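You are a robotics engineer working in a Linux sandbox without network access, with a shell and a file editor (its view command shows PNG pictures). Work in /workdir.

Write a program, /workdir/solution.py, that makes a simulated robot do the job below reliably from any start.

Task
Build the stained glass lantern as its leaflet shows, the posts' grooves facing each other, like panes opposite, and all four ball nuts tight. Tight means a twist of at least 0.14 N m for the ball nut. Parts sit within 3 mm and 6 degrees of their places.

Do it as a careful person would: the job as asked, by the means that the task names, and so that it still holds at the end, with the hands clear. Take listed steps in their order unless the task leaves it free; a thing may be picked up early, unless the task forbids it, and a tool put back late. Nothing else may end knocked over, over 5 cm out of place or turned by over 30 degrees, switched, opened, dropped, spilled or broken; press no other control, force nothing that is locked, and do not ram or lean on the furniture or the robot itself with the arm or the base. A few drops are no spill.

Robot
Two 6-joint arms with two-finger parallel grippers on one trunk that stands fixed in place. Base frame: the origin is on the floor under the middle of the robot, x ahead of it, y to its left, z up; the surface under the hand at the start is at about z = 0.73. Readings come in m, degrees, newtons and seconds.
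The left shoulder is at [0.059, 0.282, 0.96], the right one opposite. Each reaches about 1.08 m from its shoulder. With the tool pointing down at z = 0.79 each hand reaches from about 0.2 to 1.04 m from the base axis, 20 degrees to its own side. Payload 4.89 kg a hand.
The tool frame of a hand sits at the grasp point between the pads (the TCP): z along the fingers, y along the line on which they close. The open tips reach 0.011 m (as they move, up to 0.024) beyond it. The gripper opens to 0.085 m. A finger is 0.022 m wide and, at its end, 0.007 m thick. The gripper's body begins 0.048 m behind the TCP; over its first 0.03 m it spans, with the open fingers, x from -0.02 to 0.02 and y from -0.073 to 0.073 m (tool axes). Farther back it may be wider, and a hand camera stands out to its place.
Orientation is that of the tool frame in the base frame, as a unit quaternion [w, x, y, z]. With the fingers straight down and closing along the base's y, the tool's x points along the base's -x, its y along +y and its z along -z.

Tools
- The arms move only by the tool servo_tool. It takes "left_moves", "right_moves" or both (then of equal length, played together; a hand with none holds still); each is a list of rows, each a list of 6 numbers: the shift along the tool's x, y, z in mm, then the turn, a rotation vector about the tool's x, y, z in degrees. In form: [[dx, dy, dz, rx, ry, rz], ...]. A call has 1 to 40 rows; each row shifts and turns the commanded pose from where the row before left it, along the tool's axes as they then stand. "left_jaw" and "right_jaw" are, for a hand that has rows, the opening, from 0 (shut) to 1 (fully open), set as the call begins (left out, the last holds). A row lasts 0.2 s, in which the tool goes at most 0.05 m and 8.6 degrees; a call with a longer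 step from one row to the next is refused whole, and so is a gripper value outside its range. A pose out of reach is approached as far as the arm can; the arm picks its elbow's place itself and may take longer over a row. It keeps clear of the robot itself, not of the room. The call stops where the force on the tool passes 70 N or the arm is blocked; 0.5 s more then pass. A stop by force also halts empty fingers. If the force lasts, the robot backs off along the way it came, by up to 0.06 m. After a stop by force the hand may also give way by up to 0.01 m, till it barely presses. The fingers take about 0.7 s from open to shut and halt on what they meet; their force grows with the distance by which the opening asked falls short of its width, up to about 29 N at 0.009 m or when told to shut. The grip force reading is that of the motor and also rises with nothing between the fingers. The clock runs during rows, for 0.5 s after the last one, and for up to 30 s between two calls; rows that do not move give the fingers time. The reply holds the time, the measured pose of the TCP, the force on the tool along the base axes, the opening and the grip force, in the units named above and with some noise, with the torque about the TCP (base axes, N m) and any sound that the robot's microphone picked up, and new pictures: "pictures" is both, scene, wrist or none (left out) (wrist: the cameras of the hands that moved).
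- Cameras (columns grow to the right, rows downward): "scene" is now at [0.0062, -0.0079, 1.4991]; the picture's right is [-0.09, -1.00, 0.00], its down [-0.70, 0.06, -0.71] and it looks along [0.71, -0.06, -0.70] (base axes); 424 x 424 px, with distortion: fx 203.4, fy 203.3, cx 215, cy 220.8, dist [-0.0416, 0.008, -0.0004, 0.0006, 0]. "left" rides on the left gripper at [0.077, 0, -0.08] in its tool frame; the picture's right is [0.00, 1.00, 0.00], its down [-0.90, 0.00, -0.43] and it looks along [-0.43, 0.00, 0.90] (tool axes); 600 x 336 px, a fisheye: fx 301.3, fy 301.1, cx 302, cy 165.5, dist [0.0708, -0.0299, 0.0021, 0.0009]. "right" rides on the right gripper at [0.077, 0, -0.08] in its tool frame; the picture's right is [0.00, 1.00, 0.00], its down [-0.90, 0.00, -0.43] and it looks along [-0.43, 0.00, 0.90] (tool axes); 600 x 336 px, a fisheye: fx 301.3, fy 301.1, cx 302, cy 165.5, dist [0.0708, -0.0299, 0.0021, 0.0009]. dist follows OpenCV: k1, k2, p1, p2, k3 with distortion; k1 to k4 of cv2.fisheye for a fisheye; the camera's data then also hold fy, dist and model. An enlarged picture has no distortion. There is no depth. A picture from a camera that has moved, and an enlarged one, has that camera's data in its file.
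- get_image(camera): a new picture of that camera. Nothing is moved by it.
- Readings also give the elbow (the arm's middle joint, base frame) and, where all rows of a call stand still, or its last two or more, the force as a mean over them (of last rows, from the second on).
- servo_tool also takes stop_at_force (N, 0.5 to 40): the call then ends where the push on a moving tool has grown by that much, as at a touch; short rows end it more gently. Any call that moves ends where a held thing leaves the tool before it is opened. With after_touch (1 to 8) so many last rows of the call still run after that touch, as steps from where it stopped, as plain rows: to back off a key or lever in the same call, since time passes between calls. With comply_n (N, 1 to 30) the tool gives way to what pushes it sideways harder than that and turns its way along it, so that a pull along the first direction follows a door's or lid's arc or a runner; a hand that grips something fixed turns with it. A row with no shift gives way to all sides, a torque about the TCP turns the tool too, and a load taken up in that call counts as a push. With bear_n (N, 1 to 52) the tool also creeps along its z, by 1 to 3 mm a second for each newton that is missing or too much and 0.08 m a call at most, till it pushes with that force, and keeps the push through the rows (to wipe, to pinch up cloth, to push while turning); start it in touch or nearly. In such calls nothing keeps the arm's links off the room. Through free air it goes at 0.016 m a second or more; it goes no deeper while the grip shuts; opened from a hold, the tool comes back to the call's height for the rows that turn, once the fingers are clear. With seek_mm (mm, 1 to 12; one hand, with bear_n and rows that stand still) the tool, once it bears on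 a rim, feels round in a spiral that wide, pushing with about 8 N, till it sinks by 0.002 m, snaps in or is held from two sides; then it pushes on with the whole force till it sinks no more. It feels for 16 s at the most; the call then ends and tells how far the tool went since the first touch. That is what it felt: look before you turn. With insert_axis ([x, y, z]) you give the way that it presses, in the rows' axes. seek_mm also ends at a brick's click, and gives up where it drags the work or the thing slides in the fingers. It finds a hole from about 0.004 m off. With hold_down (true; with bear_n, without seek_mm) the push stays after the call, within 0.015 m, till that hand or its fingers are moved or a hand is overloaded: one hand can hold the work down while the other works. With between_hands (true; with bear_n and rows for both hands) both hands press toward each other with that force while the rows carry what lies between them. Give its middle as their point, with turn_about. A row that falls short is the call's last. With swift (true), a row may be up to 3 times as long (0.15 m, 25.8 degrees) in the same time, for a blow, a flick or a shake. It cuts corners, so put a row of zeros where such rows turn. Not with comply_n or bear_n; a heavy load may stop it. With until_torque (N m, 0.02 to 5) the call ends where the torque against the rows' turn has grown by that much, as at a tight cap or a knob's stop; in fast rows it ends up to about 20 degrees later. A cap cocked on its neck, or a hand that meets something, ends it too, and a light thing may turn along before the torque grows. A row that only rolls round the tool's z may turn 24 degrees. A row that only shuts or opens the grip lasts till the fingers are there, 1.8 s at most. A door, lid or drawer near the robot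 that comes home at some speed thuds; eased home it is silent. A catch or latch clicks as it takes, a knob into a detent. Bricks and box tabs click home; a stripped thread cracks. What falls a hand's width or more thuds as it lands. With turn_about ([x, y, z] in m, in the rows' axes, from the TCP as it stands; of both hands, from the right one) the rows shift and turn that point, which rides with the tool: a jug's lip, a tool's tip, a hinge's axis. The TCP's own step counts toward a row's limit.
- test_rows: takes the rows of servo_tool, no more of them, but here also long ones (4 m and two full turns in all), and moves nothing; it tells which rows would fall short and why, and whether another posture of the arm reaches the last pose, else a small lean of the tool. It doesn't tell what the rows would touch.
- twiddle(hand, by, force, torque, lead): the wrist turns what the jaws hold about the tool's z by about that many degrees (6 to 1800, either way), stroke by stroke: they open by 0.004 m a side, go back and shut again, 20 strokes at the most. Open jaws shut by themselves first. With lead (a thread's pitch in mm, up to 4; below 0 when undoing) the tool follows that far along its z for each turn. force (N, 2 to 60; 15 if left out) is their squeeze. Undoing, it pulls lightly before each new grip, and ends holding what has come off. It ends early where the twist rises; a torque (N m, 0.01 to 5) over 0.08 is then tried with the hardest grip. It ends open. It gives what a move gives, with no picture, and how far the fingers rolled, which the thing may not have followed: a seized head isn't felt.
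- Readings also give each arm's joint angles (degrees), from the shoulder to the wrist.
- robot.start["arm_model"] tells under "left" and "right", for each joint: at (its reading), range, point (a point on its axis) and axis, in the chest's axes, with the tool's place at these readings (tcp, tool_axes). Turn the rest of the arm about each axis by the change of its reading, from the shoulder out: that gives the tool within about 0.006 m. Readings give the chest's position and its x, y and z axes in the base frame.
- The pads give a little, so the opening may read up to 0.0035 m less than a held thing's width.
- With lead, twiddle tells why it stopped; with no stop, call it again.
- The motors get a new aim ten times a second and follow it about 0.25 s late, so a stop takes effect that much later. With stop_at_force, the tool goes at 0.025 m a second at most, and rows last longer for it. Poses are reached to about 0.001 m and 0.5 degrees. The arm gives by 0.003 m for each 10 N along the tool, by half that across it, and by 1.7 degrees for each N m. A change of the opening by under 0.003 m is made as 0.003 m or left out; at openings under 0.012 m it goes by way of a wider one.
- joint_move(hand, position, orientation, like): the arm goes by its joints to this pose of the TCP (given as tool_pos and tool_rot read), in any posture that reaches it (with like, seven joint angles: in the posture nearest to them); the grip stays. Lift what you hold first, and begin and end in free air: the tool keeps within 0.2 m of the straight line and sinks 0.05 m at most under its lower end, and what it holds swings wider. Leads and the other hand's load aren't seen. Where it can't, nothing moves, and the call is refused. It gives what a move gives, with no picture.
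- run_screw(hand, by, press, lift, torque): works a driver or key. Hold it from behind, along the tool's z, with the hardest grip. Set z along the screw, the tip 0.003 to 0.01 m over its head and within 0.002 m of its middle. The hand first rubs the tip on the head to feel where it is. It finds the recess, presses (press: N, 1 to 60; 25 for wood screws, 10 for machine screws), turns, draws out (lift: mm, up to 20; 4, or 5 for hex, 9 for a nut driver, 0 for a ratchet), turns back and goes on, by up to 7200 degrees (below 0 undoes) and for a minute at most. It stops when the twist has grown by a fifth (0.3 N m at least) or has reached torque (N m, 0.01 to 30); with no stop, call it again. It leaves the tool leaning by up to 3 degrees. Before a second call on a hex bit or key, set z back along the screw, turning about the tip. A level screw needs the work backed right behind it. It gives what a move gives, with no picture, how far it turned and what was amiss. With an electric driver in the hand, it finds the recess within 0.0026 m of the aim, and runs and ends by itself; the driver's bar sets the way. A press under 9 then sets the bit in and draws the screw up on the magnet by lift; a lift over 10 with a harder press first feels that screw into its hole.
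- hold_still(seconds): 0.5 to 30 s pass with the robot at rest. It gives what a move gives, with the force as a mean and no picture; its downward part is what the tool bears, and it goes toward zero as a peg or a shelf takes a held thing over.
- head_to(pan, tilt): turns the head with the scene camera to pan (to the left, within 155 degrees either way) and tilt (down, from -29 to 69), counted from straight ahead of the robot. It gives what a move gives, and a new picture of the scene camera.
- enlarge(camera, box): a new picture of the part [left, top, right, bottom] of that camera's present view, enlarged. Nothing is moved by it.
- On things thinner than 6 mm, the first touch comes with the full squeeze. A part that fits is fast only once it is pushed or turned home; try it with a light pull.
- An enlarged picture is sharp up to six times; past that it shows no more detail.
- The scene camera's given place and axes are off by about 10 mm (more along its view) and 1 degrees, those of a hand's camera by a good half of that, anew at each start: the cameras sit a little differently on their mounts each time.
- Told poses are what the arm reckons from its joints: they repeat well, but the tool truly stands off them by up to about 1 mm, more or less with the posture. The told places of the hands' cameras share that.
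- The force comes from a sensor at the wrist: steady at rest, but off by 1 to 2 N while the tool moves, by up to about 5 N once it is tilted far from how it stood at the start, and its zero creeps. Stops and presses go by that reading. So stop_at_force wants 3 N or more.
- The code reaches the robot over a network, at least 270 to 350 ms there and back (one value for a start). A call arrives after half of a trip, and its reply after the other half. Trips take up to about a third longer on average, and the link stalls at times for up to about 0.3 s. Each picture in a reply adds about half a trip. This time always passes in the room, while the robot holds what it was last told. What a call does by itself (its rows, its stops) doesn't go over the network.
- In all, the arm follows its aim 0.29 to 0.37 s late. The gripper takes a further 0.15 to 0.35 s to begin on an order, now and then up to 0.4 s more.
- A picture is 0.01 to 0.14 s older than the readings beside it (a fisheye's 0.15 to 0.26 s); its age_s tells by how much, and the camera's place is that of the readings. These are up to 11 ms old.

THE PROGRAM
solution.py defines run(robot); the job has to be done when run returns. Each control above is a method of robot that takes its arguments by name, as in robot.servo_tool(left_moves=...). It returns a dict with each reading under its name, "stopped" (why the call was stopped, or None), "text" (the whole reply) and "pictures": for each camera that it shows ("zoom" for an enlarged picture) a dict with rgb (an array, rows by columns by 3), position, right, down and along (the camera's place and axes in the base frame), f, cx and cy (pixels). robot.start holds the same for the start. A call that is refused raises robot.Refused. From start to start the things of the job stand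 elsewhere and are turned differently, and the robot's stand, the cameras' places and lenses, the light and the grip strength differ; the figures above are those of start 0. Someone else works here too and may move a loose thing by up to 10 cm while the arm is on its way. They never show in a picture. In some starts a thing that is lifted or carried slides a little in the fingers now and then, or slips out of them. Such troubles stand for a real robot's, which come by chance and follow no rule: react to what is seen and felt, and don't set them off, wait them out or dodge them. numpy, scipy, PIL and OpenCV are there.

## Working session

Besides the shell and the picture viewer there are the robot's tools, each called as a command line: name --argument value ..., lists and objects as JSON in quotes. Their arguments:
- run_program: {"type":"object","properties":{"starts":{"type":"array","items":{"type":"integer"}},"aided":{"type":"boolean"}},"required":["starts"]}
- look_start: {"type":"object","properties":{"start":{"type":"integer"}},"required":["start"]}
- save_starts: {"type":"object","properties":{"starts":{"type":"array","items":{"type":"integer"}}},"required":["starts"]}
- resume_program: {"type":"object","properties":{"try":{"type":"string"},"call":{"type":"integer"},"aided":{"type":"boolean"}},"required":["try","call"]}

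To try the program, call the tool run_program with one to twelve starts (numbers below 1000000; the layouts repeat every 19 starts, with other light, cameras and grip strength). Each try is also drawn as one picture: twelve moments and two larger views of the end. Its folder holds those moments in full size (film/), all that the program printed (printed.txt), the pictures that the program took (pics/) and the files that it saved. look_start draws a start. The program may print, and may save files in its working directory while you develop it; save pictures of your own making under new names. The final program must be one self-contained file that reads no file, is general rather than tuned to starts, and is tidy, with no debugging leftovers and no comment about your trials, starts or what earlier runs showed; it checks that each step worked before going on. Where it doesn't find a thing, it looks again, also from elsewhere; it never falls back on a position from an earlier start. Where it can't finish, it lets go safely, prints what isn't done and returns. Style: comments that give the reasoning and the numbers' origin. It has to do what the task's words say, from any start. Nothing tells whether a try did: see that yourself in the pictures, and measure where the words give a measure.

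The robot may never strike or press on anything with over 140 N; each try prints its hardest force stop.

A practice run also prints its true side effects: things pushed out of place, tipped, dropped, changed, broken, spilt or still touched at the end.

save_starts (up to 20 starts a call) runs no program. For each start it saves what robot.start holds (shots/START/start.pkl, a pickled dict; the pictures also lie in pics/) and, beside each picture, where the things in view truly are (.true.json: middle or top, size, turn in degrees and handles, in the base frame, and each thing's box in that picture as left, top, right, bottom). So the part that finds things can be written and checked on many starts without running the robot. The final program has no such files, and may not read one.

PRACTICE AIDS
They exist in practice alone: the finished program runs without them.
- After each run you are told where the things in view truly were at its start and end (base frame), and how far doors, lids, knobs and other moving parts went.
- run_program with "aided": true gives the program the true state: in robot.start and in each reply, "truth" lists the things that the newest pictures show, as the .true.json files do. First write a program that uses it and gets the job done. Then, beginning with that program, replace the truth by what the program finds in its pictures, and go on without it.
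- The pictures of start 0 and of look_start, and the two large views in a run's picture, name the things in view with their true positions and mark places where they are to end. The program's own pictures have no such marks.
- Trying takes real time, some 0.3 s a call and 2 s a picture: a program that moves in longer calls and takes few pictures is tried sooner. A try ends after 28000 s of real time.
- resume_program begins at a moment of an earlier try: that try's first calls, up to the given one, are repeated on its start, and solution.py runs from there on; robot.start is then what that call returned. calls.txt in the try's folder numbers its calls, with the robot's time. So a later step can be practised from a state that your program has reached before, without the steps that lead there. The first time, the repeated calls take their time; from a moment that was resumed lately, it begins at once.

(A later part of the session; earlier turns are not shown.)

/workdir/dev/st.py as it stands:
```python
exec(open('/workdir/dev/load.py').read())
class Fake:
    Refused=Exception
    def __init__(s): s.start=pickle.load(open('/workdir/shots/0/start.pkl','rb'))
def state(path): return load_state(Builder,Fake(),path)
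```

```bash
cd /workdir; cat src/h_scene.py; cat src/d_arm.py | sed -n 1,60p
```

```text
# ---------------------------------------------------------------- knowing the table

class Bench:
    """The two hands, the parts, and where everything is."""

    def __init__(self, robot):
        self.robot, self.room = robot, Room()
        self.left, self.right = Hand(robot, 'left', self.room), Hand(robot, 'right', self.room)
        self.left.other, self.right.other = self.right, self.left
        self.active = self.left
        self.base, self.dish, self.light, self.frame, self.roof = (
            Part(kind, kind) for kind in ('base', 'dish', 'light', 'frame', 'roof'))
        self.posts, self.panes, self.nuts = ([Part(kind, f'{kind} {n}') for n in (1, 2, 3, 4)] for kind in ('post', 'pane', 'nut'))
        self.parts = [self.base, self.dish, self.light, *self.posts, *self.panes, self.frame, *self.nuts, self.roof]
        self.overview = None
        self.back = self.side = None        # x and y of the two walls

    def use(self, hand):
        """Only one arm is over the table at a time."""
        if self.active is not hand:
            self.active.park()
            self.active = hand
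        return hand

    def lay(self, part, T):
        """Notes where a part is. What is built in goes along with the base."""
        part.pose = T
        self.room.put(part.name, T, part.kind.boxes)
        for other in self.parts if part is self.base else ():
            if other.seat is not None:
                self.lay(other, T @ other.seat)

    def around(self, part, reach=170):
        """The bulk of the other parts near this one, which may hide some of it."""
        return join([NOTHING] + [p.kind.bulk.placed(p.pose) for p in self.parts
                                 if p is not part and p.pose is not None and p.held is None and p.seat is None
                                 and norm(at(p.pose) - at(part.pose)) < reach])

    def lantern(self):
        """The base and what is built in, in the base's frame. Glass and polished brass only hide things."""
        shapes = [BASE]
        for part in self.parts:
            if part.seat is not None:
                shapes.append((part.kind.shape if part.type in ('dish', 'post', 'frame') else part.kind.bulk).placed(part.seat))
        return join(shapes)

    # ---- the first look

    def scan(self, hand, y, rows=((930, 25), (650, 10), (370, 0))):
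        """Pictures of a strip of the table, 750 mm wide, from a height that clears all but the walls."""
        pictures = []
        for x, slant in rows:
            views = [hand.viewpoint(np.array([x, y, TABLE]), 430 / np.cos(np.radians(slant + more)), yaw, slant + more)
                     for yaw, more in ((0, 0), (0, -12), (-90, 0), (90, 0), (180, 15))]
            view = next((T for T in views if self.use(hand).route(T, 85)), None)
            if view is not None:
                hand.travel(view, 85)
                pictures += [hand.picture([left, 0, left + 220, 220]) for left in (85, 295)]
        if not pictures:
            raise Trouble(f'the {hand.side} hand has no place to look from')
        hand.wood = table_tint(pictures) if hand.wood is None else hand.wood
        return pictures

    def survey(self):
        self.left.park()
        self.active = self.right
        pictures = self.scan(self.right, -290)
        pictures += self.scan(self.left, 140)
        self.note_room(Overview(pictures), 15)
        if not self.spot(self.base, self.tidy(Overview(pictures))):
            self.search(self.left, self.base)
        # Nothing else is known yet, so the hands keep above the height of the tallest part.
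        self.room.put('unknown', shift(z=TABLE), [(200, 1200, -800, 800, 0, 165)])
        for hand in (self.left, self.right):
            self.calibrate(self.use(hand))
        self.room.remove('unknown')
        self.overview = Overview(pictures)
        self.note_room(self.overview, 3)
        view = self.tidy(Overview(pictures))
        self.note_rack(view)
        for part in (self.frame, self.roof, self.dish, self.light, *self.nuts):
            self.spot(part, self.tidy(view))
        self.note_tray()

    def note_room(self, view, margin):
        self.back, self.side, sheets = room_limits(view)
        self.room.put('walls', np.eye(4), [(self.back - margin, 2000, -1500, 1500, 0, 2000),
                                           (-500, 2000, -1500, self.side + margin, 0, 2000)])
        for n in range(3):
            self.room.remove(f'leaflet {n}')
        for n, (T, half) in enumerate(sheets[:3]):
            # A leaflet leans back from its foot, on a stand.
            self.room.put(f'leaflet {n}', T, [(LEAFLET_LEAN * z - margin, 250, -half - margin, half + margin, z, z + 80)
                                              for z in (0, 80, 160, 240)])

    def note_rack(self, view):
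        for attempt in range(3):
            found = [s for s in view.spots(*LOOKS['rack'], least=0.35) if s[2] > self.base.pose[1, 3]]      # it stands on the left
            if found:
                break
            view = self.tidy(Overview(self.scan(self.left, (220, 60)[attempt % 2], ((800, 10), (600, 0), (420, 0)))))
        else:
            raise Trouble('the posts were not found')
        _, x, y, yaw = found[0]
        rack = flat((x, y, TABLE + BOARD), yaw)
        # The panes stand on that side of the posts on which their board goes on.
        board = view.layer('board', BOARD)[0]
        rack = max((rack, rack @ spin(Z, 180)), key=lambda T: board[np.linalg.norm(view.grid - apply(T, (60, 0, 0))[:2], axis=2) < 22].mean())
        self.room.put('rack', rack, [(-33, 215, -97, 97, -BOARD, 0)])
        for k, (post, pane) in enumerate(zip(self.posts, self.panes)):
            self.lay(post, rack @ shift(0, (1.5 - k) * PITCH))
            pane.slot = rack @ shift(ROWS, (1.5 - k) * PITCH)
            self.lay(pane, pane.slot)
        # All that stands beyond the rack belongs to someone else.
        edge = apply(rack, [(x, y, 0) for x in (-33, 215) for y in (-97, 97)])[:, 1].max()
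        self.room.put('other kit', shift(z=TABLE), [(200, 1200, edge + 35, 900, 0, 160)])

    def note_tray(self):
        if self.frame.pose is not None:
            view = Overview(self.overview.pictures, at(self.frame.pose), 300, 2.0)
            for _, x, y, yaw in view.spots(*LOOKS['tray'], least=0.3)[:1]:
                seen = [p for p in view.pictures if p.hand is self.right]
                tray = fit_pose(seen, box(*TRAY), flat((x, y, self.right.table), yaw), (8, 8, 0.5, 0.1, 0.1, 3), (24, 12, 6, 4))[0]
                tray = max((tray, tray @ spin(Z, 180)), key=lambda T: (inv(T) @ self.frame.pose)[0, 3])
                self.room.put('tray', tray, [TRAY] + TRAY_BARS)

    def calibrate(self, hand):
        """Finds how the camera sits on its hand: only the true mount makes all views of the base agree."""
        def scene(x):
            base = BASE.placed(self.base.pose @ nudge(x[6:]))
            return [(base + p.cover()).placed(inv(p.tool @ MOUNT @ nudge(x[:6]))) for p in pictures]
        for attempt in range(3):
            pictures = []
            for yaw, slant in ((0, 25), (60, 0), (130, 25), (0, -5), (-70, 25), (-140, 5)):
                hand.look(apply(self.base.pose, (0, 0, 50)), 290, yaw + 20 * attempt, slant, 30)
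                pictures.append(hand.picture_of(self.base.outline(), 1.3))
            spread = (10, 10, 12, 0.6, 0.6, 0.6, 12, 12, 2, 0.2, 0.2, 4)
            x, quality = fit(pictures, scene, spread, (60, 40, 24, 12, 6, 3, 3), spacing=7)
            if np.sort(quality)[1] > 0.6:
                hand.mount = MOUNT @ nudge(x[:6])
                self.lay(self.base, self.base.pose @ nudge(x[6:]))
                hand.table = self.base.pose[2, 3]
                return
            self.search(hand, self.base)
        raise Trouble(f'the {hand.side} camera could not be calibrated')

    # ---- finding one part

    def tidy(self, view, but=None):
        """Hides all in an overview that is known, except the boards and one part with what is built on it."""
        sought = [p.name for p in self.parts if p is but or but is self.base and p.seat is not None]
        for name, boxes in self.room.things.items():
            if name not in ('table', 'trunk', 'walls', 'tray', 'rack', 'unknown', *sought):
                view.hide(boxes)
        return view

    def spot(self, part, view):
        """Looks for a part in an overview; of several like it, takes the one nearest to where it was."""
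        looks = [look for look in LOOKS if look.endswith(part.type)]
        if part is self.base:           # what is built on it hides it more and more
            looks = ['base'] + ['posted base'] * any(p.seat is not None for p in self.posts) + ['framed base'] * (self.frame.seat is not None)
        found = [(*s, look) for look in looks for s in view.spots(*LOOKS[look]) if NEAR_EDGE < s[1] < self.back and s[2] > self.side]
        found = [s for s in found if s[0] > 0.8 * max(found)[0]]
        if found:
            _, x, y, yaw, look = max(found) if part.pose is None else min(found, key=lambda s: norm(s[1:3] - at(part.pose)[:2]))
            if part is self.base or look == 'standing post':
                self.lay(part, flat((x, y, TABLE), yaw if part.pose is None else yaw_of(part.pose) + wrap(yaw - yaw_of(part.pose), 90)))
            else:
                R = attitudes(part, yaw)[0]
                self.lay(part, pose((x, y, TABLE + LOOKS[look][1][0]) - R @ part.kind.middle, R))
        return bool(found)

    def search(self, hand, part, attempt=0):
        """Looks for a part round where it was last seen, then over the whole table from other places."""
        part.astray, part.lost = True, False
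        if part.pose is not None:
            near = apply(part.pose, part.kind.middle) * [1, 1, 0] + Z * TABLE
            for yaw in (0, 100):
                hand.look(near, 400, yaw - 70 * attempt, 12, 85)
                pictures = [hand.picture([left, 0, left + 300, 300]) for left in (60, 240)]
                if self.spot(part, self.tidy(Overview(pictures, near, 260), part)):
                    return
        for y in (-280, -60, 160):
            if self.spot(part, self.tidy(Overview(self.scan(hand, y, ((900, 20), (700, 0), (520, 0), (340, 0)))), part)):
                return
        raise Trouble(f'the {part.name} was not found')

    def locate(self, hand, part):
        """Measures a loose part in two close views, a quarter turn apart."""
        for attempt in range(5):
            if part.pose is None or part.lost or attempt > (part.type == 'pane'):
                self.search(hand, part, attempt // 2)
            tall = part.type in ('post', 'pane') and tilt_of(part.pose) < 10
            target = apply(part.pose, part.kind.middle + Z * 35 * tall)
            distance = {'base': 330, 'frame': 240, 'post': 240, 'pane': 240}.get(part.type, 200) + 40 * part.astray
            yaw = (yaw_of(part.pose) if part.type == 'pane' else hand.yaw()) + 40 * attempt
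            pictures, slant = [], 30 if part.type == 'nut' else 20       # from above, a nut's two ends look alike
            for yaws in ((yaw, yaw + 180), (yaw - 90, yaw + 90)):
                hand.look(target, distance, min(yaws, key=lambda a: abs(wrap(a - hand.yaw() / 2))), slant, 85,
                          (part.name,), [p.camera for p in pictures])
                pictures.append(hand.picture_of(part.outline(margin=22 if part.astray else 10)))
            others = self.around(part)
            if part is self.base:
                T, quality = fit_pose(pictures, self.lantern(), part.pose, (10, 10, 1, 0.2, 0.2, 4), (60, 40, 24, 12, 6, 3),
                                      others=others, spacing=7)
            elif tall:
                T, quality = (measure_post if part.type == 'post' else measure_pane)(part, pictures, others)
            else:
                T, quality = measure_small(part, pictures, others, self.room)
            if quality > 0.5:
                self.lay(part, T)
                if part.type != 'pane' or self.read_pane(part, colours(part, pictures, others)):
                    return
        raise Trouble(f'the {part.name} was not recognised')

    def read_pane(self, pane, seen):
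        """Keeps the first good view of a pane's colours. They tell which end is the top once it has fallen."""
        pane.slot = pane.slot if pane.astray else pane.pose
        if np.isfinite(seen[..., 0]).sum() < 30:
            return pane.colours is not None and not pane.astray
        if pane.colours is None:
            pane.colours = seen
        elif pane.astray:
            upright, turned = (min(np.nanmean(np.abs(seen[::x, ::z] - pane.colours)) for x in (1, -1)) for z in (1, -1))
            if turned < upright:
                self.lay(pane, pane.pose @ shift(z=PANE_H) @ spin(Y, 180))
        return True

# ---------------------------------------------------------------- room and arm

class Trouble(Exception):
    """A step did not work; the text says why."""


class Lost(Trouble):
    """What a hand held has left its fingers."""


class Room:
    """What the arms must keep clear of, as named lists of boxes (pose of the middle, half sizes)."""

    def __init__(self):
        self.things, self.lists = {}, {}
        self.put('table', np.eye(4), [(-300, 1700, -1500, 1500, 500, TABLE)])
        self.put('trunk', np.eye(4), [(-165, 165, -520, 520, 580, 820), (-110, 50, -70, 70, 800, 1600)])

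    def put(self, name, T, boxes):
        """Boxes are (x0, x1, y0, y1, z0, z1) in the frame T."""
        self.things[name] = [(T @ shift(*np.reshape(b, (3, 2)).mean(1)), np.ptp(np.reshape(b, (3, 2)), axis=1) / 2)
                             for b in boxes]
        self.lists = {}

    def remove(self, name):
        self.put(name, np.eye(4), [])

    def gaps(self, balls, without=()):
        """For each ball, how far it stays from the nearest thing."""
        if without not in self.lists:
            boxes = [b for name, part in self.things.items() for b in part if name not in without]
            self.lists[without] = np.array([b[0] for b in boxes]), np.array([b[1] for b in boxes])
        poses, halves = self.lists[without]
        out = np.abs((balls[None, :, :3] - poses[:, None, :3, 3]) @ poses[:, :3, :3]) - halves[:, None]
        return (np.linalg.norm(np.maximum(out, 0), axis=2) + np.minimum(out.max(2), 0)).min(0) - balls[:, 3]


def hand_pose(place, yaw, pitch=0.0):
    """Fingers down. At yaw 0 the camera is on the robot's side; pitch above 0 raises the camera."""
    return pose(place, rot(Z * yaw) @ rot(Y * (180 + pitch)))


def moved_balls(T, balls):
    return np.c_[apply(T, balls[:, :3]), balls[:, 3]]


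def ball_gap(some, others):
    return (np.linalg.norm(some[:, None, :3] - others[:, :3], axis=2) - some[:, 3:] - others[:, 3]).min()


def between(start, goal, step, turn):
    """Evenly spaced poses after start, up to goal."""
    way, angle = at(goal) - at(start), rotvec(inv(start) @ goal)
    count = max(int(np.ceil(max(norm(way) / step, norm(angle) / turn))), 1)
    return [pose(at(start) + way * k / count, start[:3, :3] @ rot(angle * k / count)) for k in range(1, count)] + [goal]


class Arm:
    """The kinematics of one arm in its usual, elbow-up posture. The lengths are those of arm_model."""
```

```bash
cd /workdir; cat src/g_kinds.py src/b_parts.py
```

```text
# ---------------------------------------------------------------- the parts, and how to hold them

# The pose is the tool's, in the part's frame. Fingers that stop short of it by spare still get a hold.
Grasp = namedtuple('Grasp', 'pose width cost spare', defaults=(0, 4))


def round_boxes(radius, height):
    """Three boxes that together hold a cylinder closely."""
    return [(-a * radius, a * radius, -b * radius, b * radius, 0, height) for a, b in ((1, 0.45), (0.8, 0.8), (0.45, 1))]


def diameters(height, width, depth, step=15):
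    return [(Z * height, rot(Z * yaw) @ Y, width, depth) for yaw in range(0, 180, step)]


class Kind:
    """What is known of one kind of part.

    boxes: its bulk. skin: the part of its surface that shows the colour by which it is found.
    pinches: (middle, axis, width, depth): where the fingers can shut on it, and how far past that middle
    their tips may go. Those at the first one's height serve to build it in, with the tips at the height tips.
    rocks: from this tilt it falls back upright; that is well short of where its weight stands over its edge.
    lies: the other tilts at which it can be laid down.
    """

    def __init__(self, shape, boxes, pinches, tips, rocks=0, skin=None, gap=14.0, middle=None, lies=(90, 180)):
        self.shape, self.boxes, self.pinches, self.skin, self.gap = shape, boxes, pinches, skin or shape, gap
        self.rocks, self.tilts = rocks, [*range(0, rocks + 1, 8), *lies]
        self.middle = Z * (middle or (self.skin.vertices[:, 2].max() + self.skin.vertices[:, 2].min()) / 2)
        self.grasps = [Grasp(hand_pose((*place[:2], tips + tip_z(width)), heading(axis) + turn), width)
                       for place, axis, width, _ in pinches if place[2] == pinches[0][0][2] for turn in (-90, 90)]
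        self.balls = np.vstack([self.fill(np.reshape(b, (3, 2))) for b in boxes])
        self.bulk = join(box(*b).blind() for b in boxes)

    @staticmethod
    def fill(bounds):
        radius = min(np.ptp(bounds, axis=1).min() / 2, 10)
        lines = [np.linspace(a + radius, b - radius, int((b - a - 2 * radius) / 16 + 1.99)) for a, b in bounds]
        return np.array([(x, y, z, radius) for x in lines[0] for y in lines[1] for z in lines[2]])

    def wide(self, width):
        return min(width + self.gap, 85)


KINDS = {
    # The base is only slid, by the square part of a rod.
    'base': Kind(BASE, [(-66, 66, -66, 66, 0, PLATE)]
                 + [(x * ROD_AT - 3.5, x * ROD_AT + 3.5, y * ROD_AT - 3.5, y * ROD_AT + 3.5, 0, ROD_TOP) for x, y in CORNERS],
                 [(np.array([x * ROD_AT, y * ROD_AT, 115]), axis, 6.9, 12) for x, y in CORNERS for axis in (X, Y)], 103),
    # The tips have to end above the ring that takes the dish, and above the dish that takes the light.
    'dish': Kind(DISH, round_boxes(23, 11.3), diameters(5.6, 46.2, 12), 4.5, 72),
    'light': Kind(LIGHT, round_boxes(19, 16), diameters(7.2, 38.2, 12), 7.5, 64, lathe([(19.1, 14.5), (0, 14.5)])),
    'post': Kind(POST, [(-10, 10, -10, 10, 0, POST_H)], diameters(POST_H - 16, 20, 9, 90), POST_H - 27, gap=10, lies=[90]),
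    # A pane that lies flat can only be taken by its edges.
    'pane': Kind(PANE, [(-PANE_W / 2, PANE_W / 2, -2, 2, 0, PANE_H)],
                 [(Z * (PANE_H - 16), Y, PANE_T, 12), *((Z * z, X, PANE_W, 4) for z in (20, PANE_H / 2, PANE_H - 20))],
                 PANE_H - 28, rocks=-1, lies=[90]),
    'frame': Kind(FRAME, [(-59, 59, -59, -31, 0, FRAME_H), (-59, 59, 31, 59, 0, FRAME_H), (-59, -31, -31, 31, 0, FRAME_H),
                          (31, 59, -31, 31, 0, FRAME_H)],
                  [(45 * s * axis + 4 * Z, axis, 28, 4) for axis in (X, Y) for s in (-1, 1)], 0.8, 48),
    # A nut that has rolled against something can still be taken by its ends.
    'nut': Kind(NUT, round_boxes(10, 12) + [(-6, 6, -6, 6, 12, 25)], diameters(7, 20, 9, 10) + [(Z * 12.5, Z, 25, 9)],
                2.0, 32, middle=8),
    'roof': Kind(ROOF, [(-35, 35, -35, 35, 0, 12), (-22, 22, -22, 22, 12, 24), (-10, 10, -10, 10, 24, 52)],
                 diameters(46, 17.9, 9) + diameters(7.3, 70.1, 7, 90), 37, 48, lathe([(31, 8.7), (8, 32)], 4)),
}


class Part:
    def __init__(self, kind, name):
        self.type, self.kind, self.name = kind, KINDS[kind], name
        self.pose = None        # where it is, or was last seen
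        self.lost = False       # it has left the fingers, and has not been looked for since
        self.astray = False     # it has fallen or was moved, so it may lie in any way
        self.missed = []        # tool poses at which the fingers did not get hold of it
        self.held = None        # its pose in the tool frame, while it is in a hand
        self.taken = None       # the same, as it was when the fingers shut or when it last slid
        self.width = None       # of the pinch in which it is held
        self.seat = None        # its pose in the frame of the base, once it is built in
        self.slot = None        # of a pane, its pose on the board
        self.colours = None     # of a pane, as it stood there

    def grasp(self):
        return Grasp(inv(self.held), self.width)

    def outline(self, T=None, margin=0.0):
        """Corners of its boxes in the base frame."""
        corners = [(x, y, z) for b in np.array(self.kind.boxes) + margin * np.array([-1, 1] * 3)
                   for x in b[:2] for y in b[2:4] for z in b[4:]]
        return apply(self.pose if T is None else T, corners)


def levelled(T, kind, axis=None):
    """The pose turned about the part's middle till one of its axes, the steepest if none is named, is vertical."""
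    up = max([*T[:3, :3].T, *-T[:3, :3].T], key=lambda a: a[2]) if axis is None else T[:3, :3] @ axis
    R = rot(unit(np.cross(up, Z)) * np.degrees(np.arccos(min(up[2], 1)))) @ T[:3, :3]
    return pose(apply(T, kind.middle) - R @ kind.middle, R)


def lowest(T, balls):
    return (apply(T, balls[:, :3])[:, 2] - balls[:, 3]).min()


def landings(kind, grasp):
    """(tilt, pose over a table at z = 0) in which a part that is held like this can be set down, the best first.
    Those past kind.rocks leave it lying."""
    balls = moved_balls(grasp.pose, hand_balls(round(grasp.width)))
    fingers = balls[:, 3] < 4
    body = np.vstack([np.c_[kind.shape.vertices, np.zeros(len(kind.shape.vertices))], balls[fingers]])
    rest = np.vstack([balls[~fingers], moved_balls(grasp.pose, np.array([(0, 0, -Arm.HAND, 76)]))])
    if abs(grasp.pose[2, 1]) > 0.5:         # held by its ends
        options = [(90, hand_pose((0, 0, 0), 0) @ inv(grasp.pose))]
    else:
        options = [(tilt, spin(grasp.pose[:3, 1], sign * tilt)) for tilt in kind.tilts for sign in (1, -1)[:1 + (0 < tilt < 180)]]
    for tilt, T in options:
        T = shift(z=0.7 - lowest(T, body)) @ T
        if lowest(T, rest) > 3 and (T @ grasp.pose)[2, 2] < -0.05:
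            yield tilt, T


def leaning_grasps(part):
    """Grasps of a part however it lies, with the hand at any lean. The finger tips go as low as the ground
    lets them or, at a cost, stay higher to clear a board's edge."""
    ground = apply(part.pose, part.kind.shape.vertices)[:, 2].min() + 0.7
    for place, axis, width, depth in part.kind.pinches:
        middle, axis = apply(part.pose, place), part.pose[:3, :3] @ axis
        for y in (axis, -axis) if abs(axis[2]) < 0.5 else ():
            x = unit(np.cross(Z, y))
            for lean in (-33, -22, -11, 0, 11, 22, 33, 45):
                # The more the hand leans, the nearer the lower corner of its pads comes to the middle.
                side, down = np.sign(lean) * PAD, np.cross(x, y)
                T = (pose(middle, np.c_[x, y, down]) @ shift(-side * (1 - abs(lean) / 45), 0, depth)
                     @ spin(Y, lean) @ shift(side, 0, -tip_z(width)))
                rise = max(ground - min(lowest(T, hand_balls(round(w))) for w in (width, part.kind.wide(width))), 0) / -down[2]
                for back in [rise] + [depth - left for left in (3, 1) if depth - left > rise + 1]:
                    if back < depth - 0.5:
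                        yield Grasp(inv(part.pose) @ shift(*-back * down) @ T, width,
                                    abs(lean) / 12 + 8 * abs(y[2]) + 3 * max(back - depth + 4, 0), min(depth - back + 0.5, 5))


# ---------------------------------------------------------------- measuring a part in close pictures

def in_colour(picture, material):
    """The picture with nothing in it but how much each pixel looks like the material."""
    out = copy(picture)
    out.plain = True
    out.logs = np.dstack([cv2.GaussianBlur(MATERIALS[material](*cv2.split(against_table(picture))), (0, 0), 2)] * 3)
    return out


def agreement(picture, shape):
    """For a picture from in_colour: its share inside the shape's outline less that in a band round it."""
    mask = silhouette(picture, apply(inv(picture.camera), shape.vertices), shape.faces)
    side = int(np.sqrt(mask.sum()) / 6) * 2 + 1
    free = silhouette(picture, apply(inv(picture.hand.mount), picture.own.vertices), picture.own.faces) == 0
    inside, band = free & (mask > 0), free & (cv2.dilate(mask, np.ones((side, side), np.uint8)) > mask)
    share = picture.logs[::2, ::2, 0]
    return float(share[inside].mean() - share[band].mean()) if inside.any() and band.any() else 0.0


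def crossing(pictures, points):
    """The point nearest to the rays from each camera through its point."""
    across = [np.eye(3) - np.outer(*[unit(point - at(p.camera))] * 2) for p, point in zip(pictures, points)]
    return np.linalg.lstsq(sum(across), sum(A @ point for A, point in zip(across, points)), rcond=None)[0]


def attitudes(part, yaw):
    """The ways in which a small part may lie: flat, or tilted on a board's edge; a nut mostly on its side."""
    tilts = {'nut': [(90, 20), (110, 20), (68, 30), (20, 60), (180, 360)], 'frame': [(10, 90)]}.get(part.type, [(18, 45)])
    if part.astray and part.type != 'nut':
        tilts += [(8, 90), (35, 30), (55, 30)] + [(tilt, 20) for tilt in (90, 115, 140) if part.type in ('dish', 'light', 'roof')]
    level = rot(Z * yaw) @ (rot(Y * 90) @ rot(Z * 90) if part.type in ('post', 'pane') else np.eye(3))
    return [level] + [rot(rot(Z * (yaw + way)) @ Y * tilt) @ level for tilt, step in tilts for way in range(0, 360, step)]


def measure_small(part, pictures, others, room):
    """Pose of a low part from pictures that show it near where it is expected, and how sure that is."""
    material, heights, pattern, size, yaws = LOOKS[part.type]
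    near, kind, points, reach = apply(part.pose, part.kind.middle), part.kind, [], 40 if part.astray else 22
    for picture in pictures:
        view = Overview([picture], near, size + reach, 1.0)
        found = [s for s in view.spots(material, [near[2] - TABLE], pattern, size, yaws, 0.3) if norm(s[1:3] - near[:2]) < reach]
        if not found:
            return part.pose, 0.0
        points.append(np.r_[found[0][1:3], near[2]])
    middle = crossing(pictures, points)
    middle[2] = np.clip(middle[2], TABLE, near[2] + 2 * reach - 32)
    plain = [in_colour(p, material) for p in pictures]

    def score(T):
        return min(agreement(p, kind.skin.placed(T)) for p in plain)

    def afloat(T):
        """What to take off for a pose in which the part would hang in the air or sink into something."""
        gap = room.gaps(np.c_[apply(T, kind.shape.vertices), np.zeros(len(kind.shape.vertices))], (part.name,)).min()
        return 0.02 * np.clip(abs(gap) - 2, 0, 8)
    guesses = [pose(middle - R @ kind.middle, R) for R in attitudes(part, found[0][3])]
    level, guesses = guesses[0], sorted(guesses, key=score, reverse=True)[:6]
    if part.type == 'nut':          # its outline is much the same end for end
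        guesses += [T @ shift(z=19) @ spin(X, 180) for T in guesses[:2]]
    fits = [fit_pose(plain, kind.skin, T, (3, 3, 4, 10, 10, 10), (24, 12, 6), shift(*middle), others, 8)[0] for T in guesses]
    if part.type == 'nut':          # polished brass has many edges of its own, so its colour counts as much
        fits = [fit_pose(pictures, NUT, T, (1, 1, 1, 3, 3, 3), (6, 4, 3), shift(*middle), others, 4) for T in fits]
        fits = [(T, (quality + score(T)) / 2) for T, quality in fits]
    else:
        fits = [fit_pose(pictures, kind.shape, T, (2, 2, 3, 6, 6, 4), (16, 8, 4, 3), shift(*middle), others)
                for T in sorted(fits, key=score)[-3:] + [level]]
    T, quality = max(fits, key=lambda r: r[1] - afloat(r[0]))
    if part.type == 'nut':
        return levelled(T, kind) if tilt_of(T) < 8 else T, quality
    # What lies nearly flat most likely lies quite flat, on the table or on a board.
    if np.abs(T[2, :3]).max() > 0.985:
        level = levelled(T, kind)
        for ground in pictures[0].hand.table + np.array([0, BOARD]):
            guess = shift(z=ground - apply(level, kind.shape.vertices)[:, 2].min()) @ level
            T, quality = fit_pose(pictures, kind.shape, guess, (2, 2, 0.7, 0.3, 0.3, 2), (16, 8, 4, 3), shift(*middle), others)
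            fits.append((T, quality * 1.08))
    return max(fits, key=lambda r: r[1] - afloat(r[0]))


def measure_post(part, pictures, others):
    """A standing post: its four turns differ by the notches in its top."""
    top = Shape(POST.vertices, POST.faces, POST.edges[(POST.vertices[POST.edges[:, :2], 2] > 1).all(1)])
    bar = lathe([(10, 0), (10, POST_H), (0, POST_H)], 4) + lathe([(3.85, POST_H - 0.1), (3.85, POST_H)], 4)
    guess = part.pose
    if part.astray:
        plain = [in_colour(p, 'beech') for p in pictures]
        guess = max((flat((*at(part.pose)[:2] + (x, y), pictures[0].hand.table + z), yaw)
                     for x in range(-14, 15, 4) for y in range(-14, 15, 4) for z in (0, BOARD) for yaw in range(0, 90, 18)),
                    key=lambda T: sum(agreement(p, bar.placed(T)) for p in plain))
    T = max((fit_pose(pictures, bar, shift(x, y) @ guess, (3, 3, 1, 0.3, 0.3, 5), (24, 12, 6), others=others, spacing=8)
             for x, y in [(0, 0), (3, 0), (-3, 0), (0, 3), (0, -3)]), key=lambda r: r[1])[0]
    T = max((fit_pose(pictures, top, T @ spin(Z, k), (0.3, 0.3, 0.5, 0.01, 0.01, 1), (4, 3), spacing=3)
             for k in range(0, 360, 90)), key=lambda r: r[1])[0]
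    return fit_pose(pictures, POST, T, (0.5, 0.5, 1, 0.3, 0.3, 1), (6, 4, 3), others=others)


def measure_pane(part, pictures, others):
    """A pane in its slot, where it leans to one side or the other."""
    return max((fit_pose(pictures, PANE, part.pose @ shift(x, y) @ spin(X, lean), (3, 3, 1, 2, 0.3, 2), (20, 10, 5, 3),
                         part.pose, others) for lean in (-2, 2) for x in (-3, 3) for y in (-5, 0, 5)), key=lambda r: r[1])


def colours(part, pictures, others):
    """The tints of a pane's glass on a 5 mm grid, with NaN where no picture shows it well."""
    grid = np.array([[(x, 0, PANE_H / 2 + z) for z in range(-45, 46, 5)] for x in range(-30, 31, 5)])
    face, out = apply(part.pose, grid.reshape(-1, 3)), np.full((grid.size // 3, 2), np.nan)
    for picture in pictures:
        if abs(unit(at(picture.camera) - face.mean(0)) @ part.pose[:3, 1]) > 0.12:
            view = inv(picture.camera)
            uv = picture.project(face)
            seen = picture.holds(uv) & ~hidden(apply(view, face), (picture.cover() + others).placed(view))
            out[seen] = against_table(picture)[tuple(uv[seen, ::-1].astype(int).T)][:, :2]
    return out.reshape(*grid.shape[:2], 2)


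def follow(part, picture, guess, spread, axes=None, others=None):
    """Pose of a part near a guess from one picture, and how sure that is."""
    picture = copy(picture)
    picture.plain = part.type == 'nut'
    return fit_pose([picture], part.kind.shape, guess, spread, (20, 10, 5, 3), axes, others)


def lead_end(along, across, step):
    """For a patch in which a lead runs down the rows, from its two slopes: how much each spot looks like the
    middle of the lead's round end. Its sides have to lead up to there unbroken, and not go on."""
    def edges(slope, places):
        strength = np.linalg.norm(slope, axis=2)
        kernel = np.zeros((2 * int(12 / step) + 1, 2 * int(r / step + 1) + 1), np.float32)
        kernel[tuple((np.round(np.array(places) / step).astype(int) + np.array(kernel.shape) // 2).T)] = 1
        return cv2.filter2D(strength / (strength + 0.15), -1, kernel / kernel.sum())
    r = PANE_T / 2
    inside, beyond = np.arange(-12, 0, step), np.arange(r, 2 * r, step)
    cap = [edges(along * c + across * s, [(r * c, r * s)]) for c, s in (rot(Z * a)[:2, 0] for a in range(-50, 51, 25))]
    return (np.mean(cap, axis=0) + edges(across, [(a, b) for a in inside for b in (-r, r)])
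            - edges(across, [(a, b) for a in beyond for b in (-r, r)]) - 2 * edges(along, [(a, 0) for a in inside]))


def measure_edge_on(part, picture):
    """A pane that is held by its faces is only a line to the camera. Three marks on that line tell how it has
    slid and turned: its two ends, and the glint on the top corner, 1.4 mm short of that corner's middle."""
    r, step = PANE_T / 2, 0.2
    corners = apply(part.taken, [(s * (PANE_W / 2 - r), 0, z) for s in (-1, 1) for z in (r, PANE_H - r)])
    steps, sides, pads = np.arange(-24, 16, step), np.arange(-4, 4.1, step), shift(z=tip_z(PANE_T) - 6)
    slopes, offsets, margins = [], [], []
    for which, sign, glint in ((X + Z, 1, False), (X - Z, 1, True), (-X - Z, -1, False)):
        corner = max(corners, key=lambda c: c @ which)
        way = sign * unit(np.cross(Y, corner - at(picture.hand.mount)))
        uv = picture.project(apply(picture.tool, corner + steps[:, None, None] * way + sides[:, None] * Y))
        patch = cv2.remap(picture.logs, *uv.T.reshape(2, len(steps), -1).astype(np.float32), cv2.INTER_LINEAR,
                          borderMode=cv2.BORDER_REPLICATE)
        along, across = np.gradient(patch, step, axis=(0, 1))
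        if glint:
            score = cv2.blur(-along[..., 2], (9, 5))[:, np.abs(sides) < 0.7].max(1)
        else:
            score = lead_end(along, across, step)[:, np.abs(sides) < 1.5].max(1)
        score[steps < -12] = -1
        best = steps[score.argmax()]
        margins.append(score.max() - score[np.abs(steps - best) > 2.5].max())
        offsets.append(best - (1.4 if glint else 0.3))
        slopes.append((way[0], way[2], np.radians(way @ np.cross(Y, corner - at(pads)))))
    J = np.array(slopes)            # each mark is good to 0.3 mm, the pose at the grasp to 1 mm and 1 degree
    x, z, turn = np.linalg.solve(J.T @ J + 0.3 ** 2 * np.eye(3), J.T @ offsets)
    pads = picture.tool @ pads
    T = pads @ shift(x, 0, z) @ spin(Y, turn) @ inv(pads) @ picture.tool @ part.taken
    return inv(picture.tool) @ follow(part, picture, T, (0, 0.5, 0, 0.2, 0, 0.4), pads)[0], min(margins[0], margins[2]) + 0.1


def measure_held(part, picture):
    """Pose of a part in the tool frame. Between the flat pads it can only slide along x and z and turn about y."""
    if part.width == PANE_T:
        return measure_edge_on(part, picture)

    def attempt(x, z, turn, spread):
        return follow(part, picture, pads @ shift(x, 0, z) @ spin(Y, turn) @ inv(pads) @ picture.tool @ part.taken, spread, pads)
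    pads = picture.tool @ shift(z=tip_z(part.width) - 6)
    may_turn = part.type != 'nut'           # its outline hardly shows a turn, and its glints feign one
    T, quality = attempt(0, 0, 0, (1, 0.7, 0.7, 0.3, 0.5 + 0.5 * may_turn, 0.4))
    if quality < 0.75:
        slid = max((attempt(x, z, turn, (3, 0.7, 3, 0.5, 0.5 + 4.5 * may_turn, 0.7))
                    for x in (-4, 0, 4) for z in (0, 5) for turn in {-8 * may_turn, 0, 8 * may_turn}), key=lambda r: r[1])
        if slid[1] > max(quality + 0.1, 0.5):
            T, quality = slid
            part.taken = inv(picture.tool) @ T
    return inv(picture.tool) @ T, quality

# ---------------------------------------------------------------- the kit
# The sizes were measured on the parts. Each part has its origin in the middle of its underside.

TABLE = 730.0           # as the task gives it; the cameras measure the last millimetres
NEAR_EDGE = 200.0       # the table begins no nearer than the robot's trunk allows
BOARD = 10.0            # the two boards on which the kit is laid out
PITCH, ROWS = 44.0, 130.0       # on their board, posts and panes stand in two rows
PLATE, RING = 22.0, 2.7         # top of the base plate, and height of the ring on it
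ROD_AT, ROD_TOP = 45.05, 150.0
POST_H, PANE_H, PANE_W, PANE_T, FRAME_H = 110.0, 108.0, 77.0, 3.6, 8.0
FRAME_Z = PLATE + POST_H
NUT_Z = FRAME_Z + FRAME_H
ROOF_PLUG = 6.0
LEAFLET_LEAN = 0.15     # mm back for each mm up, at the least
CORNERS = [(1, 1), (-1, 1), (-1, -1), (1, -1)]

ROD = (lathe([(3.45, PLATE), (3.45, 127), (2.9, 130.5)], 4)
       + lathe([(2.95, 130.5), (2.95, 148.5), (2.0, ROD_TOP), (0, ROD_TOP)], 12))
RODS = [ROD.placed(shift(ROD_AT * x, ROD_AT * y)) for x, y in CORNERS]
# The plate's edges are rounded, so its outline shows short of its top and its underside.
BASE = (lathe([(65.85, 1.7), (65.85, PLATE - 1.7), (0, PLATE - 1.7)], 4) + join(RODS)
        + lathe([(27.45, PLATE + RING), (23.45, PLATE + RING)]))
DISH = lathe([(0, 0), (23.1, 0), (23.1, 11.3), (20.05, 11.3), (20.05, 2.2), (0, 2.2)])
LIGHT = lathe([(0, 0), (19.1, 0), (19.1, 14.5), (0, 14.5)])
NUT = lathe([(2.6, 0), (10.05, 0), (10.05, 12.1), (7, 12.1), (3.9, 15), (5.8, 17), (6.55, 21.2),
             (3, 24.2), (0, 25)], 16, 25)
# A post has a square bore, and grooves in its faces toward +x and +y.
POST = (prism([(-10, -10), (10, -10), (10, -2.9), (5.7, -2.9), (5.7, 2.9), (10, 2.9), (10, 10),
               (2.9, 10), (2.9, 5.7), (-2.9, 5.7), (-2.9, 10), (-10, 10)], 0, POST_H)
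        + lathe([(3.95, 0), (3.95, POST_H)], 4)
        + join(box(*r, 0, POST_H).blind() for r in [(-10, -4, -10, 10), (-4, 10, -10, -4), (4, 5.6, -4, 5.6),
                                                    (-4, 4, 4, 5.6), (3, 10, 3, 10)]))
FRAME = (lathe([(31, 0), (59, 0), (59, FRAME_H), (31, FRAME_H), (31, 0)], 4)
         + join(lathe([(3.5, 0), (3.5, FRAME_H)], 12).placed(shift(ROD_AT * x, ROD_AT * y)) for x, y in CORNERS))
ROOF = (lathe([(30, 0), (30, ROOF_PLUG), (35.05, ROOF_PLUG), (35.05, 8.7), (0, 8.7)], 4)
        + lathe([(31, 8.7), (8, 32)], 4).blind() + lathe([(10.05, 32), (10.05, 34.1), (0, 34.1)], 4)
        + lathe([(0, 40.2), (8.95, 40.2), (8.95, 51.7), (0, 51.7)], 16))
TRAY = (-135, 135, -104.5, 104.5, 0, BOARD)
TRAY_BARS = [(-4, 128, y - 4.5, y + 4.5, BOARD, 22) for y in (11, 65)]        # the frame rests on these


def make_pane():
    """Glass in the x-z plane with a round lead along each of its four edges."""
    r = PANE_T / 2
    x, z = PANE_W / 2 - r, PANE_H - r

    def lead(length):
        return lathe([(0, -r), (0.7 * r, -0.7 * r), (r, 0), (r, length), (0.7 * r, length + 0.7 * r),
                      (0, length + r)], 8, 60)
    return (join(lead(z - r).placed(shift(s * x, 0, r)) for s in (-1, 1))
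            + join(lead(2 * x).placed(shift(-x, 0, h) @ spin(Y, 90)) for h in (r, z))
            + box(-x, x, -0.8, 0.8, r, z).blind())


PANE = make_pane()


# ---------------------------------------------------------------- the gripper
# The told mount of a hand camera, in the tool frame. The true one is found at each start.
MOUNT = pose((77, 0, -80.2), rot(Y * -25.5) @ rot(Z * 90))
PAD = 11.0              # half a finger's width


def tip_z(opening):
    """How far the finger tips reach beyond the TCP: they swing on links 57.5 mm long."""
    return np.sqrt(57.5 ** 2 - (opening / 2 - 5.7) ** 2) - 33.6


def finger_cover(opening):
    """What the fingers and their links hide from the camera."""
    t, half = tip_z(opening), opening / 2
    return join(box(-x, x, s * (half + near), s * (half + far), t - back, t - front).blind()
                for s in (-1, 1) for x, near, far, front, back in
                [(11.6, 0.2, 7.5, -0.3, 38), (8, 7, 19, 8, 38), (20, 0, 36, 37, 70), (20, -half, 40, 72, 90)])


@lru_cache(None)
def hand_balls(opening):
    """The gripper and its camera as balls (x, y, z, radius) in the tool frame; the last eight are its back part."""
    t, half = tip_z(opening), opening / 2
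    knuckle = np.array([55 + 0.083 * opening, -64 - 0.27 * opening])
    side = [(x, half + 3.5, t - 3.5 - 6 * k, 3.5) for x in (-7.5, -2.5, 2.5, 7.5) for k in range(6)]
    side += [(x, half + y, t - 0.5, 0.5) for x in (-10, 10) for y in (0.5, 6.5)]
    side += [(0, half + 9.5, t - 16, 7.5), (0, half + 11, t - 27, 8.5)]
    for x in (-9, 9):
        for k in np.linspace(0, 1, 4):
            side.append((x, *((1 - k) * np.array([half + 10, t - 45]) + k * np.array([15, -77])), 10.5))
            side.append((x, *((1 - k) * np.array([half + 23, t - 50]) + k * knuckle), 10.5))
    side = np.array(side + [(0, 26, -88, 22), (-38, 8, -102, 20)])
    back = [(0, 0, -85, 22), (55, 0, -107, 13)] + [(83, y, -93, 20) for y in (-14, 0, 14)]
    return np.vstack([side, side * [1, -1, 1, 1], back, [(0, 0, z, 41) for z in (-125, -160, -195)]])
```

```bash
cd /workdir; cat src/e_hand.py; cat dev/q1.py; cat dev/q10.py
```

```text
class Hand:
    """One arm with its gripper and camera: readings, pictures and checked moves."""

    def __init__(self, robot, side, room):
        self.robot, self.side, self.room = robot, side, room
        self.arm = Arm(side, robot.start)
        self.lens = {k: v for k, v in robot.start['pictures'][side].items() if k != 'rgb'}
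        self.mount = MOUNT
        self.wood = None                    # the table's colour in this camera
        self.table = TABLE                  # the table's height as this arm reckons
        self.carry()
        self.slips = []                     # the camera's told place less the one that the readings give
        self.parking = hand_pose((320, -self.arm.sign * 340, 1100), 0)
        self.other = None
        self.read(robot.start)
        self.stand_by()

    def read(self, reply):
        w, x, y, z = reply[self.side + '_tool_rot']
        self.pose = pose(np.array(reply[self.side + '_tool_pos']) * 1000, Rotation.from_quat([x, y, z, w]).as_matrix())
        self.force = np.array(reply[self.side + '_force'], float)
        self.torque = np.array(reply[self.side + '_ft_torque'], float)
        self.opening = reply[self.side + '_grip_width'] * 1000
        self.stopped, self.text = reply['stopped'], reply['text']

    def carry(self, part=None):
        """Notes what the hand holds, in the tool frame: as balls to keep clear, and as a shape that blocks the view."""
        self.load = moved_balls(part.held, part.kind.balls) if part else np.zeros((0, 4))
        self.carried = part.kind.bulk.placed(part.held) if part else NOTHING

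    # ---- plain moves

    def play(self, poses, opening=None, **options):
        """Runs through these tool poses, one row each; returns why it stopped, or None.
        Rows count from the commanded pose, which lies within a millimetre of the measured one."""
        if opening is not None:
            options[self.side + '_jaw'] = float(np.clip(opening / 85, 0, 1))
        steps = [inv(a) @ b for a, b in zip([self.pose] + poses, poses)]
        rows = [np.round([*at(s), *rotvec(s)], 4).tolist() for s in steps]
        for first in range(0, len(rows), 40):
            self.read(self.robot.servo_tool(**{self.side + '_moves': rows[first:first + 40]}, **options))
            if len(self.load) and 'left the tool' in (self.stopped or ''):
                raise Lost('it slipped out of the fingers')
            if self.stopped:
                break
        return self.stopped

    def line(self, goal, step=35.0, turn=7.0, rest=0, **options):
        return self.play(between(self.pose, goal, step, turn) + [goal] * rest, **options)

    def rest(self, rows=3, **options):
        return self.play([self.pose] * rows, **options)

    def move(self, way, step=15.0, **options):
        return self.line(shift(*way) @ self.pose, step, **options)

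    def settle(self, goal, point=(0, 0, 0), within=0.3, tries=10):
        """Brings a point that rides with the tool to its place; across the tool it counts most.
        The joints stick and then overshoot by some 0.3 mm, so small misses are corrected only in part."""
        for _ in range(tries):
            miss, twist = apply(goal, point) - apply(self.pose, point), rotvec(goal @ inv(self.pose))
            if norm(miss @ goal[:3, :3] * [1, 1, 0.4]) < within and norm(twist) < 0.45:
                break
            pivot = shift(*apply(self.pose, point))
            step = np.r_[miss * max(0.55, 1 - 0.35 / max(norm(miss), 0.1)), twist * (0.8 if norm(twist) > 0.35 else 0)]
            if self.line(pivot @ nudge(step) @ inv(pivot) @ self.pose, 10, rest=2):
                break

    # ---- planned moves

    def stand_by(self, T=None):
        """Notes where this arm waits, for the other one to keep clear of it."""
        T = self.pose if T is None else T
        self.waiting = np.vstack([moved_balls(T, hand_balls(85)), self.arm.balls(self.arm.joints(T))])

    def clearance(self, T, opening=None, without=(), load=None):
        """The least gap of hand, load and arm at this tool pose; far below zero if it is out of reach."""
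        q = self.arm.joints(T)
        if not self.arm.allowed(q):
            return -1e3
        own = moved_balls(T, hand_balls(round(self.opening if opening is None else opening)))
        load = moved_balls(T, self.load if load is None else load)
        links = self.arm.balls(q)
        # The links' places are known less well than the fingers', and the other arm's least.
        return min(self.room.gaps(np.vstack([own, load]), without).min(), self.room.gaps(links).min() - 10,
                   ball_gap(np.vstack([own[-8:], load]), links[:6]),
                   ball_gap(np.vstack([own[-8:], load, links]), self.other.waiting) - 25)

    def sweep(self, start, goal):
        """Poses on a straight way, along which the last joint turns evenly and so stays within its range."""
        rolls = [self.arm.joints(T) for T in (start, goal)]
        if any(q is None for q in rolls):
            return None
        axis = np.cross(start[:3, 2], goal[:3, 2])
        swing = unit(axis) * np.degrees(np.arctan2(norm(axis), start[:3, 2] @ goal[:3, 2]))
        change = rolls[1] - rolls[0]
        count = int(max(norm(at(goal) - at(start)) / 35, (norm(swing) + abs(change[5]) + abs(change[0])) / 8)) + 1
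        poses = []
        for k in np.arange(1, count) / count:
            q = self.arm.joints(pose(at(start) * (1 - k) + at(goal) * k, rot(swing * k) @ start[:3, :3]))
            if q is None:
                return None
            poses.append(self.arm.chain(np.r_[q[:5], rolls[0][5] + change[5] * k])[0])
        return poses + [goal]

    def raised(self, T, height):
        """This pose lifted to a height, and drawn toward the shoulder if the arm needs that."""
        T = shift(z=max(height - T[2, 3], 0)) @ T
        for _ in range(30):
            if self.arm.allowed(self.arm.joints(T), 3):
                break
            T = shift(*unit((self.arm.foot - at(T)) * [1, 1, 0]) * 10) @ T
        return T

    def route(self, goal, opening=None, margin=15.0):
        """A clear way to the goal: straight, over the top, or by way of the open space before the robot."""
        start = self.pose
        opening = max(self.opening, opening or 0)
        ends = [min(self.clearance(T, opening), margin) - 1 for T in (start, goal)]
        if ends[1] < -1:
            return None
        options = [[]]
        for hub in (False, True):
            for height in (850, 900, 950, 1000, 1050, 1100):
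                middle = (480, -self.arm.sign * 170, height)
                options.append([self.raised(start, height), *[pose(middle, T) for T in (start, goal) if hub],
                                self.raised(goal, height)])
        for stops in options:
            legs = [self.sweep(a, b) for a, b in zip([start] + stops, stops + [goal])
                    if not np.allclose(a, b, atol=1e-4)]
            if any(leg is None for leg in legs):
                continue
            poses = [start]
            for T in sum(legs, []):
                poses += between(poses[-1], T, 45, 8.4)
            # Over its ends the way may be as tight as they are; it has to open out from there.
            if all(self.clearance(T, opening) >= min(margin, *(gap + 0.1 * norm((at(T) - at(end))[:2])
                                                               for gap, end in zip(ends, (start, goal))))
                   for a, b in zip(poses, poses[1:]) for T in between(a, b, 18, 8.5)):
                return poses[1:] or [goal]
        return None

    def travel(self, goal, opening=None, rest=2):
        opening = None if len(self.load) else opening
        poses = self.route(goal, opening)
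        if poses is None:
            raise Trouble(f'the {self.side} hand has no clear way')
        if self.play(poses + [goal] * rest, opening):
            raise Trouble(f'the {self.side} hand was stopped on its way: {self.stopped}')

    def effort(self, T):
        """A rough count of the rows that it takes to get to a pose."""
        here, there = self.arm.joints(self.pose), self.arm.joints(T)
        return norm(at(T) - at(self.pose)) / 35 + np.abs(there - here)[3:].sum() / 8

    def park(self):
        """Draws the hand back over the near edge of the table, out of the other arm's way."""
        self.travel(self.parking, 85, rest=0)
        self.stand_by()

    # ---- looking

    def viewpoint(self, target, distance, yaw, slant):
        """Tool pose from which the camera sees the target in the free part of its picture, 18 degrees
        from the fingers' direction, along a line that is slant degrees off the vertical."""
        T = hand_pose((0, 0, 0), yaw, 18 - slant)
        return pose(target - apply(T, at(self.mount) + rot(Y * -18) @ Z * distance), T)

    def yaw(self):
        return heading(-self.pose[:3, 0])

    def look(self, target, distance, yaw, slant, opening, through=None, taken=()):
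        """Goes to a free viewpoint as near to the wish as can be. With through (names that do not count)
        nothing may stand in the line of sight; taken are camera poses from which the view has to differ."""
        options = sorted(((abs(turn) / 30 + abs(tip) / 12 + far * 8, distance * (1 + far), yaw + turn, slant + tip)
                          for turn in range(-180, 180, 20) for tip in (0, -12, 12, -24, 24) for far in (0, 0.25, 0.6)))
        for _, *view in options:
            T = self.viewpoint(target, *view)
            ray = at(T @ self.mount) - target
            sight = np.array([(*(target + unit(ray) * d), 9) for d in range(22, 200, 12)])
            if (any(unit(ray) @ unit(at(camera) - target) > np.cos(np.radians(20)) for camera in taken)
                    or through is not None and self.room.gaps(sight, through + ('tray', 'rack')).min() < 0):
                continue
            if self.clearance(T, max(opening, self.opening)) > 18 and self.route(T, opening):
                return self.travel(T, opening, 3)
        raise Trouble(f'the {self.side} hand has no place to look from')

    def box_round(self, points, margin=1.15):
        """The box of the fisheye picture that holds these points; no enlargement is sharp past six times."""
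        seen = apply(inv(self.pose @ self.mount), np.reshape(points, (-1, 3)))
        radius = np.hypot(seen[:, 0], seen[:, 1])
        angle = np.arctan2(radius, seen[:, 2])
        bent = angle * np.polyval(np.r_[self.lens['dist'][::-1], 1], angle ** 2)
        uv = seen[:, :2] * (self.lens['f'] * bent / np.maximum(radius, 1e-6))[:, None] + [self.lens['cx'], self.lens['cy']]
        half = np.clip(np.ptp(uv, axis=0).max() / 2 * margin, 50, 168)
        middle = np.clip((uv.min(0) + uv.max(0)) / 2, half, np.array([600, 336]) - half)
        return [int(round(v)) for v in (*(middle - half), *(middle + half))]

    def picture(self, box):
        picture = Picture(self.robot.enlarge(camera=self.side, box=box)['pictures']['zoom'], self)
        # The camera's told pose is finer than the readings but stands off them by a nearly fixed amount.
        tool = picture.tool
        self.slips.append(np.r_[at(tool) - at(self.pose), rotvec(tool @ inv(self.pose))])
        slip = np.median(self.slips[-9:], axis=0)
        picture.tool = pose(at(tool) - slip[:3], rot(-slip[3:]) @ tool[:3, :3])
        return picture

    def picture_of(self, points, margin=1.15):
        return self.picture(self.box_round(points, margin))
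exec(open('/workdir/dev/st.py').read())
def why(h,T,opening,without=(),load=EMPTY):
    q=h.arm.joints(T)
    if not h.arm.allowed(q): return 'joints %s'%q
    own=moved_balls(T,hand_balls(round(opening))); links=h.arm.balls(q); out=[]
    for name in h.room.things:
        if h.room.things[name] and name not in without:
            rest=tuple(n for n in h.room.things if n!=name)
            out.append((round(h.room.gaps(own,rest).min(),1),name,'hand')); out.append((round(h.room.gaps(links,rest).min()-10,1),name,'links'))
    out.append((round(ball_gap(np.vstack([own[-8:],links]),h.other.waiting)-25,1),'other','')) 
    return sorted(out)[:2]
exec(open('/workdir/dev/q1.py').read())
b=state('runs/020_start66/state/nut4.pkl'); p=b.nuts[2]
for h in (b.left,b.right): h.pose=h.parking; h.stand_by()
for h in (b.right,b.left):
  out=[]
  for g in leaning_grasps(p):
    tilt,T=next(landings(p.kind,g),(None,None)); W=p.pose@g.pose
    out.append((round(b.fingers_room(h,p,W,g),1),h.side,g.width,str(tilt),'%.0f'%tilt_of(W),str(W[:3,2].round(1)),str(W[:3,0].round(1)),'%.1f'%g.spare,round(h.clearance(shift(z=40)@W,g.width,(p.name,))),why(h,W@shift(z=-min(g.spare,4)),p.kind.wide(g.width),(p.name,))))
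  for o in sorted(out,reverse=True)[:12]: print(*o)
```

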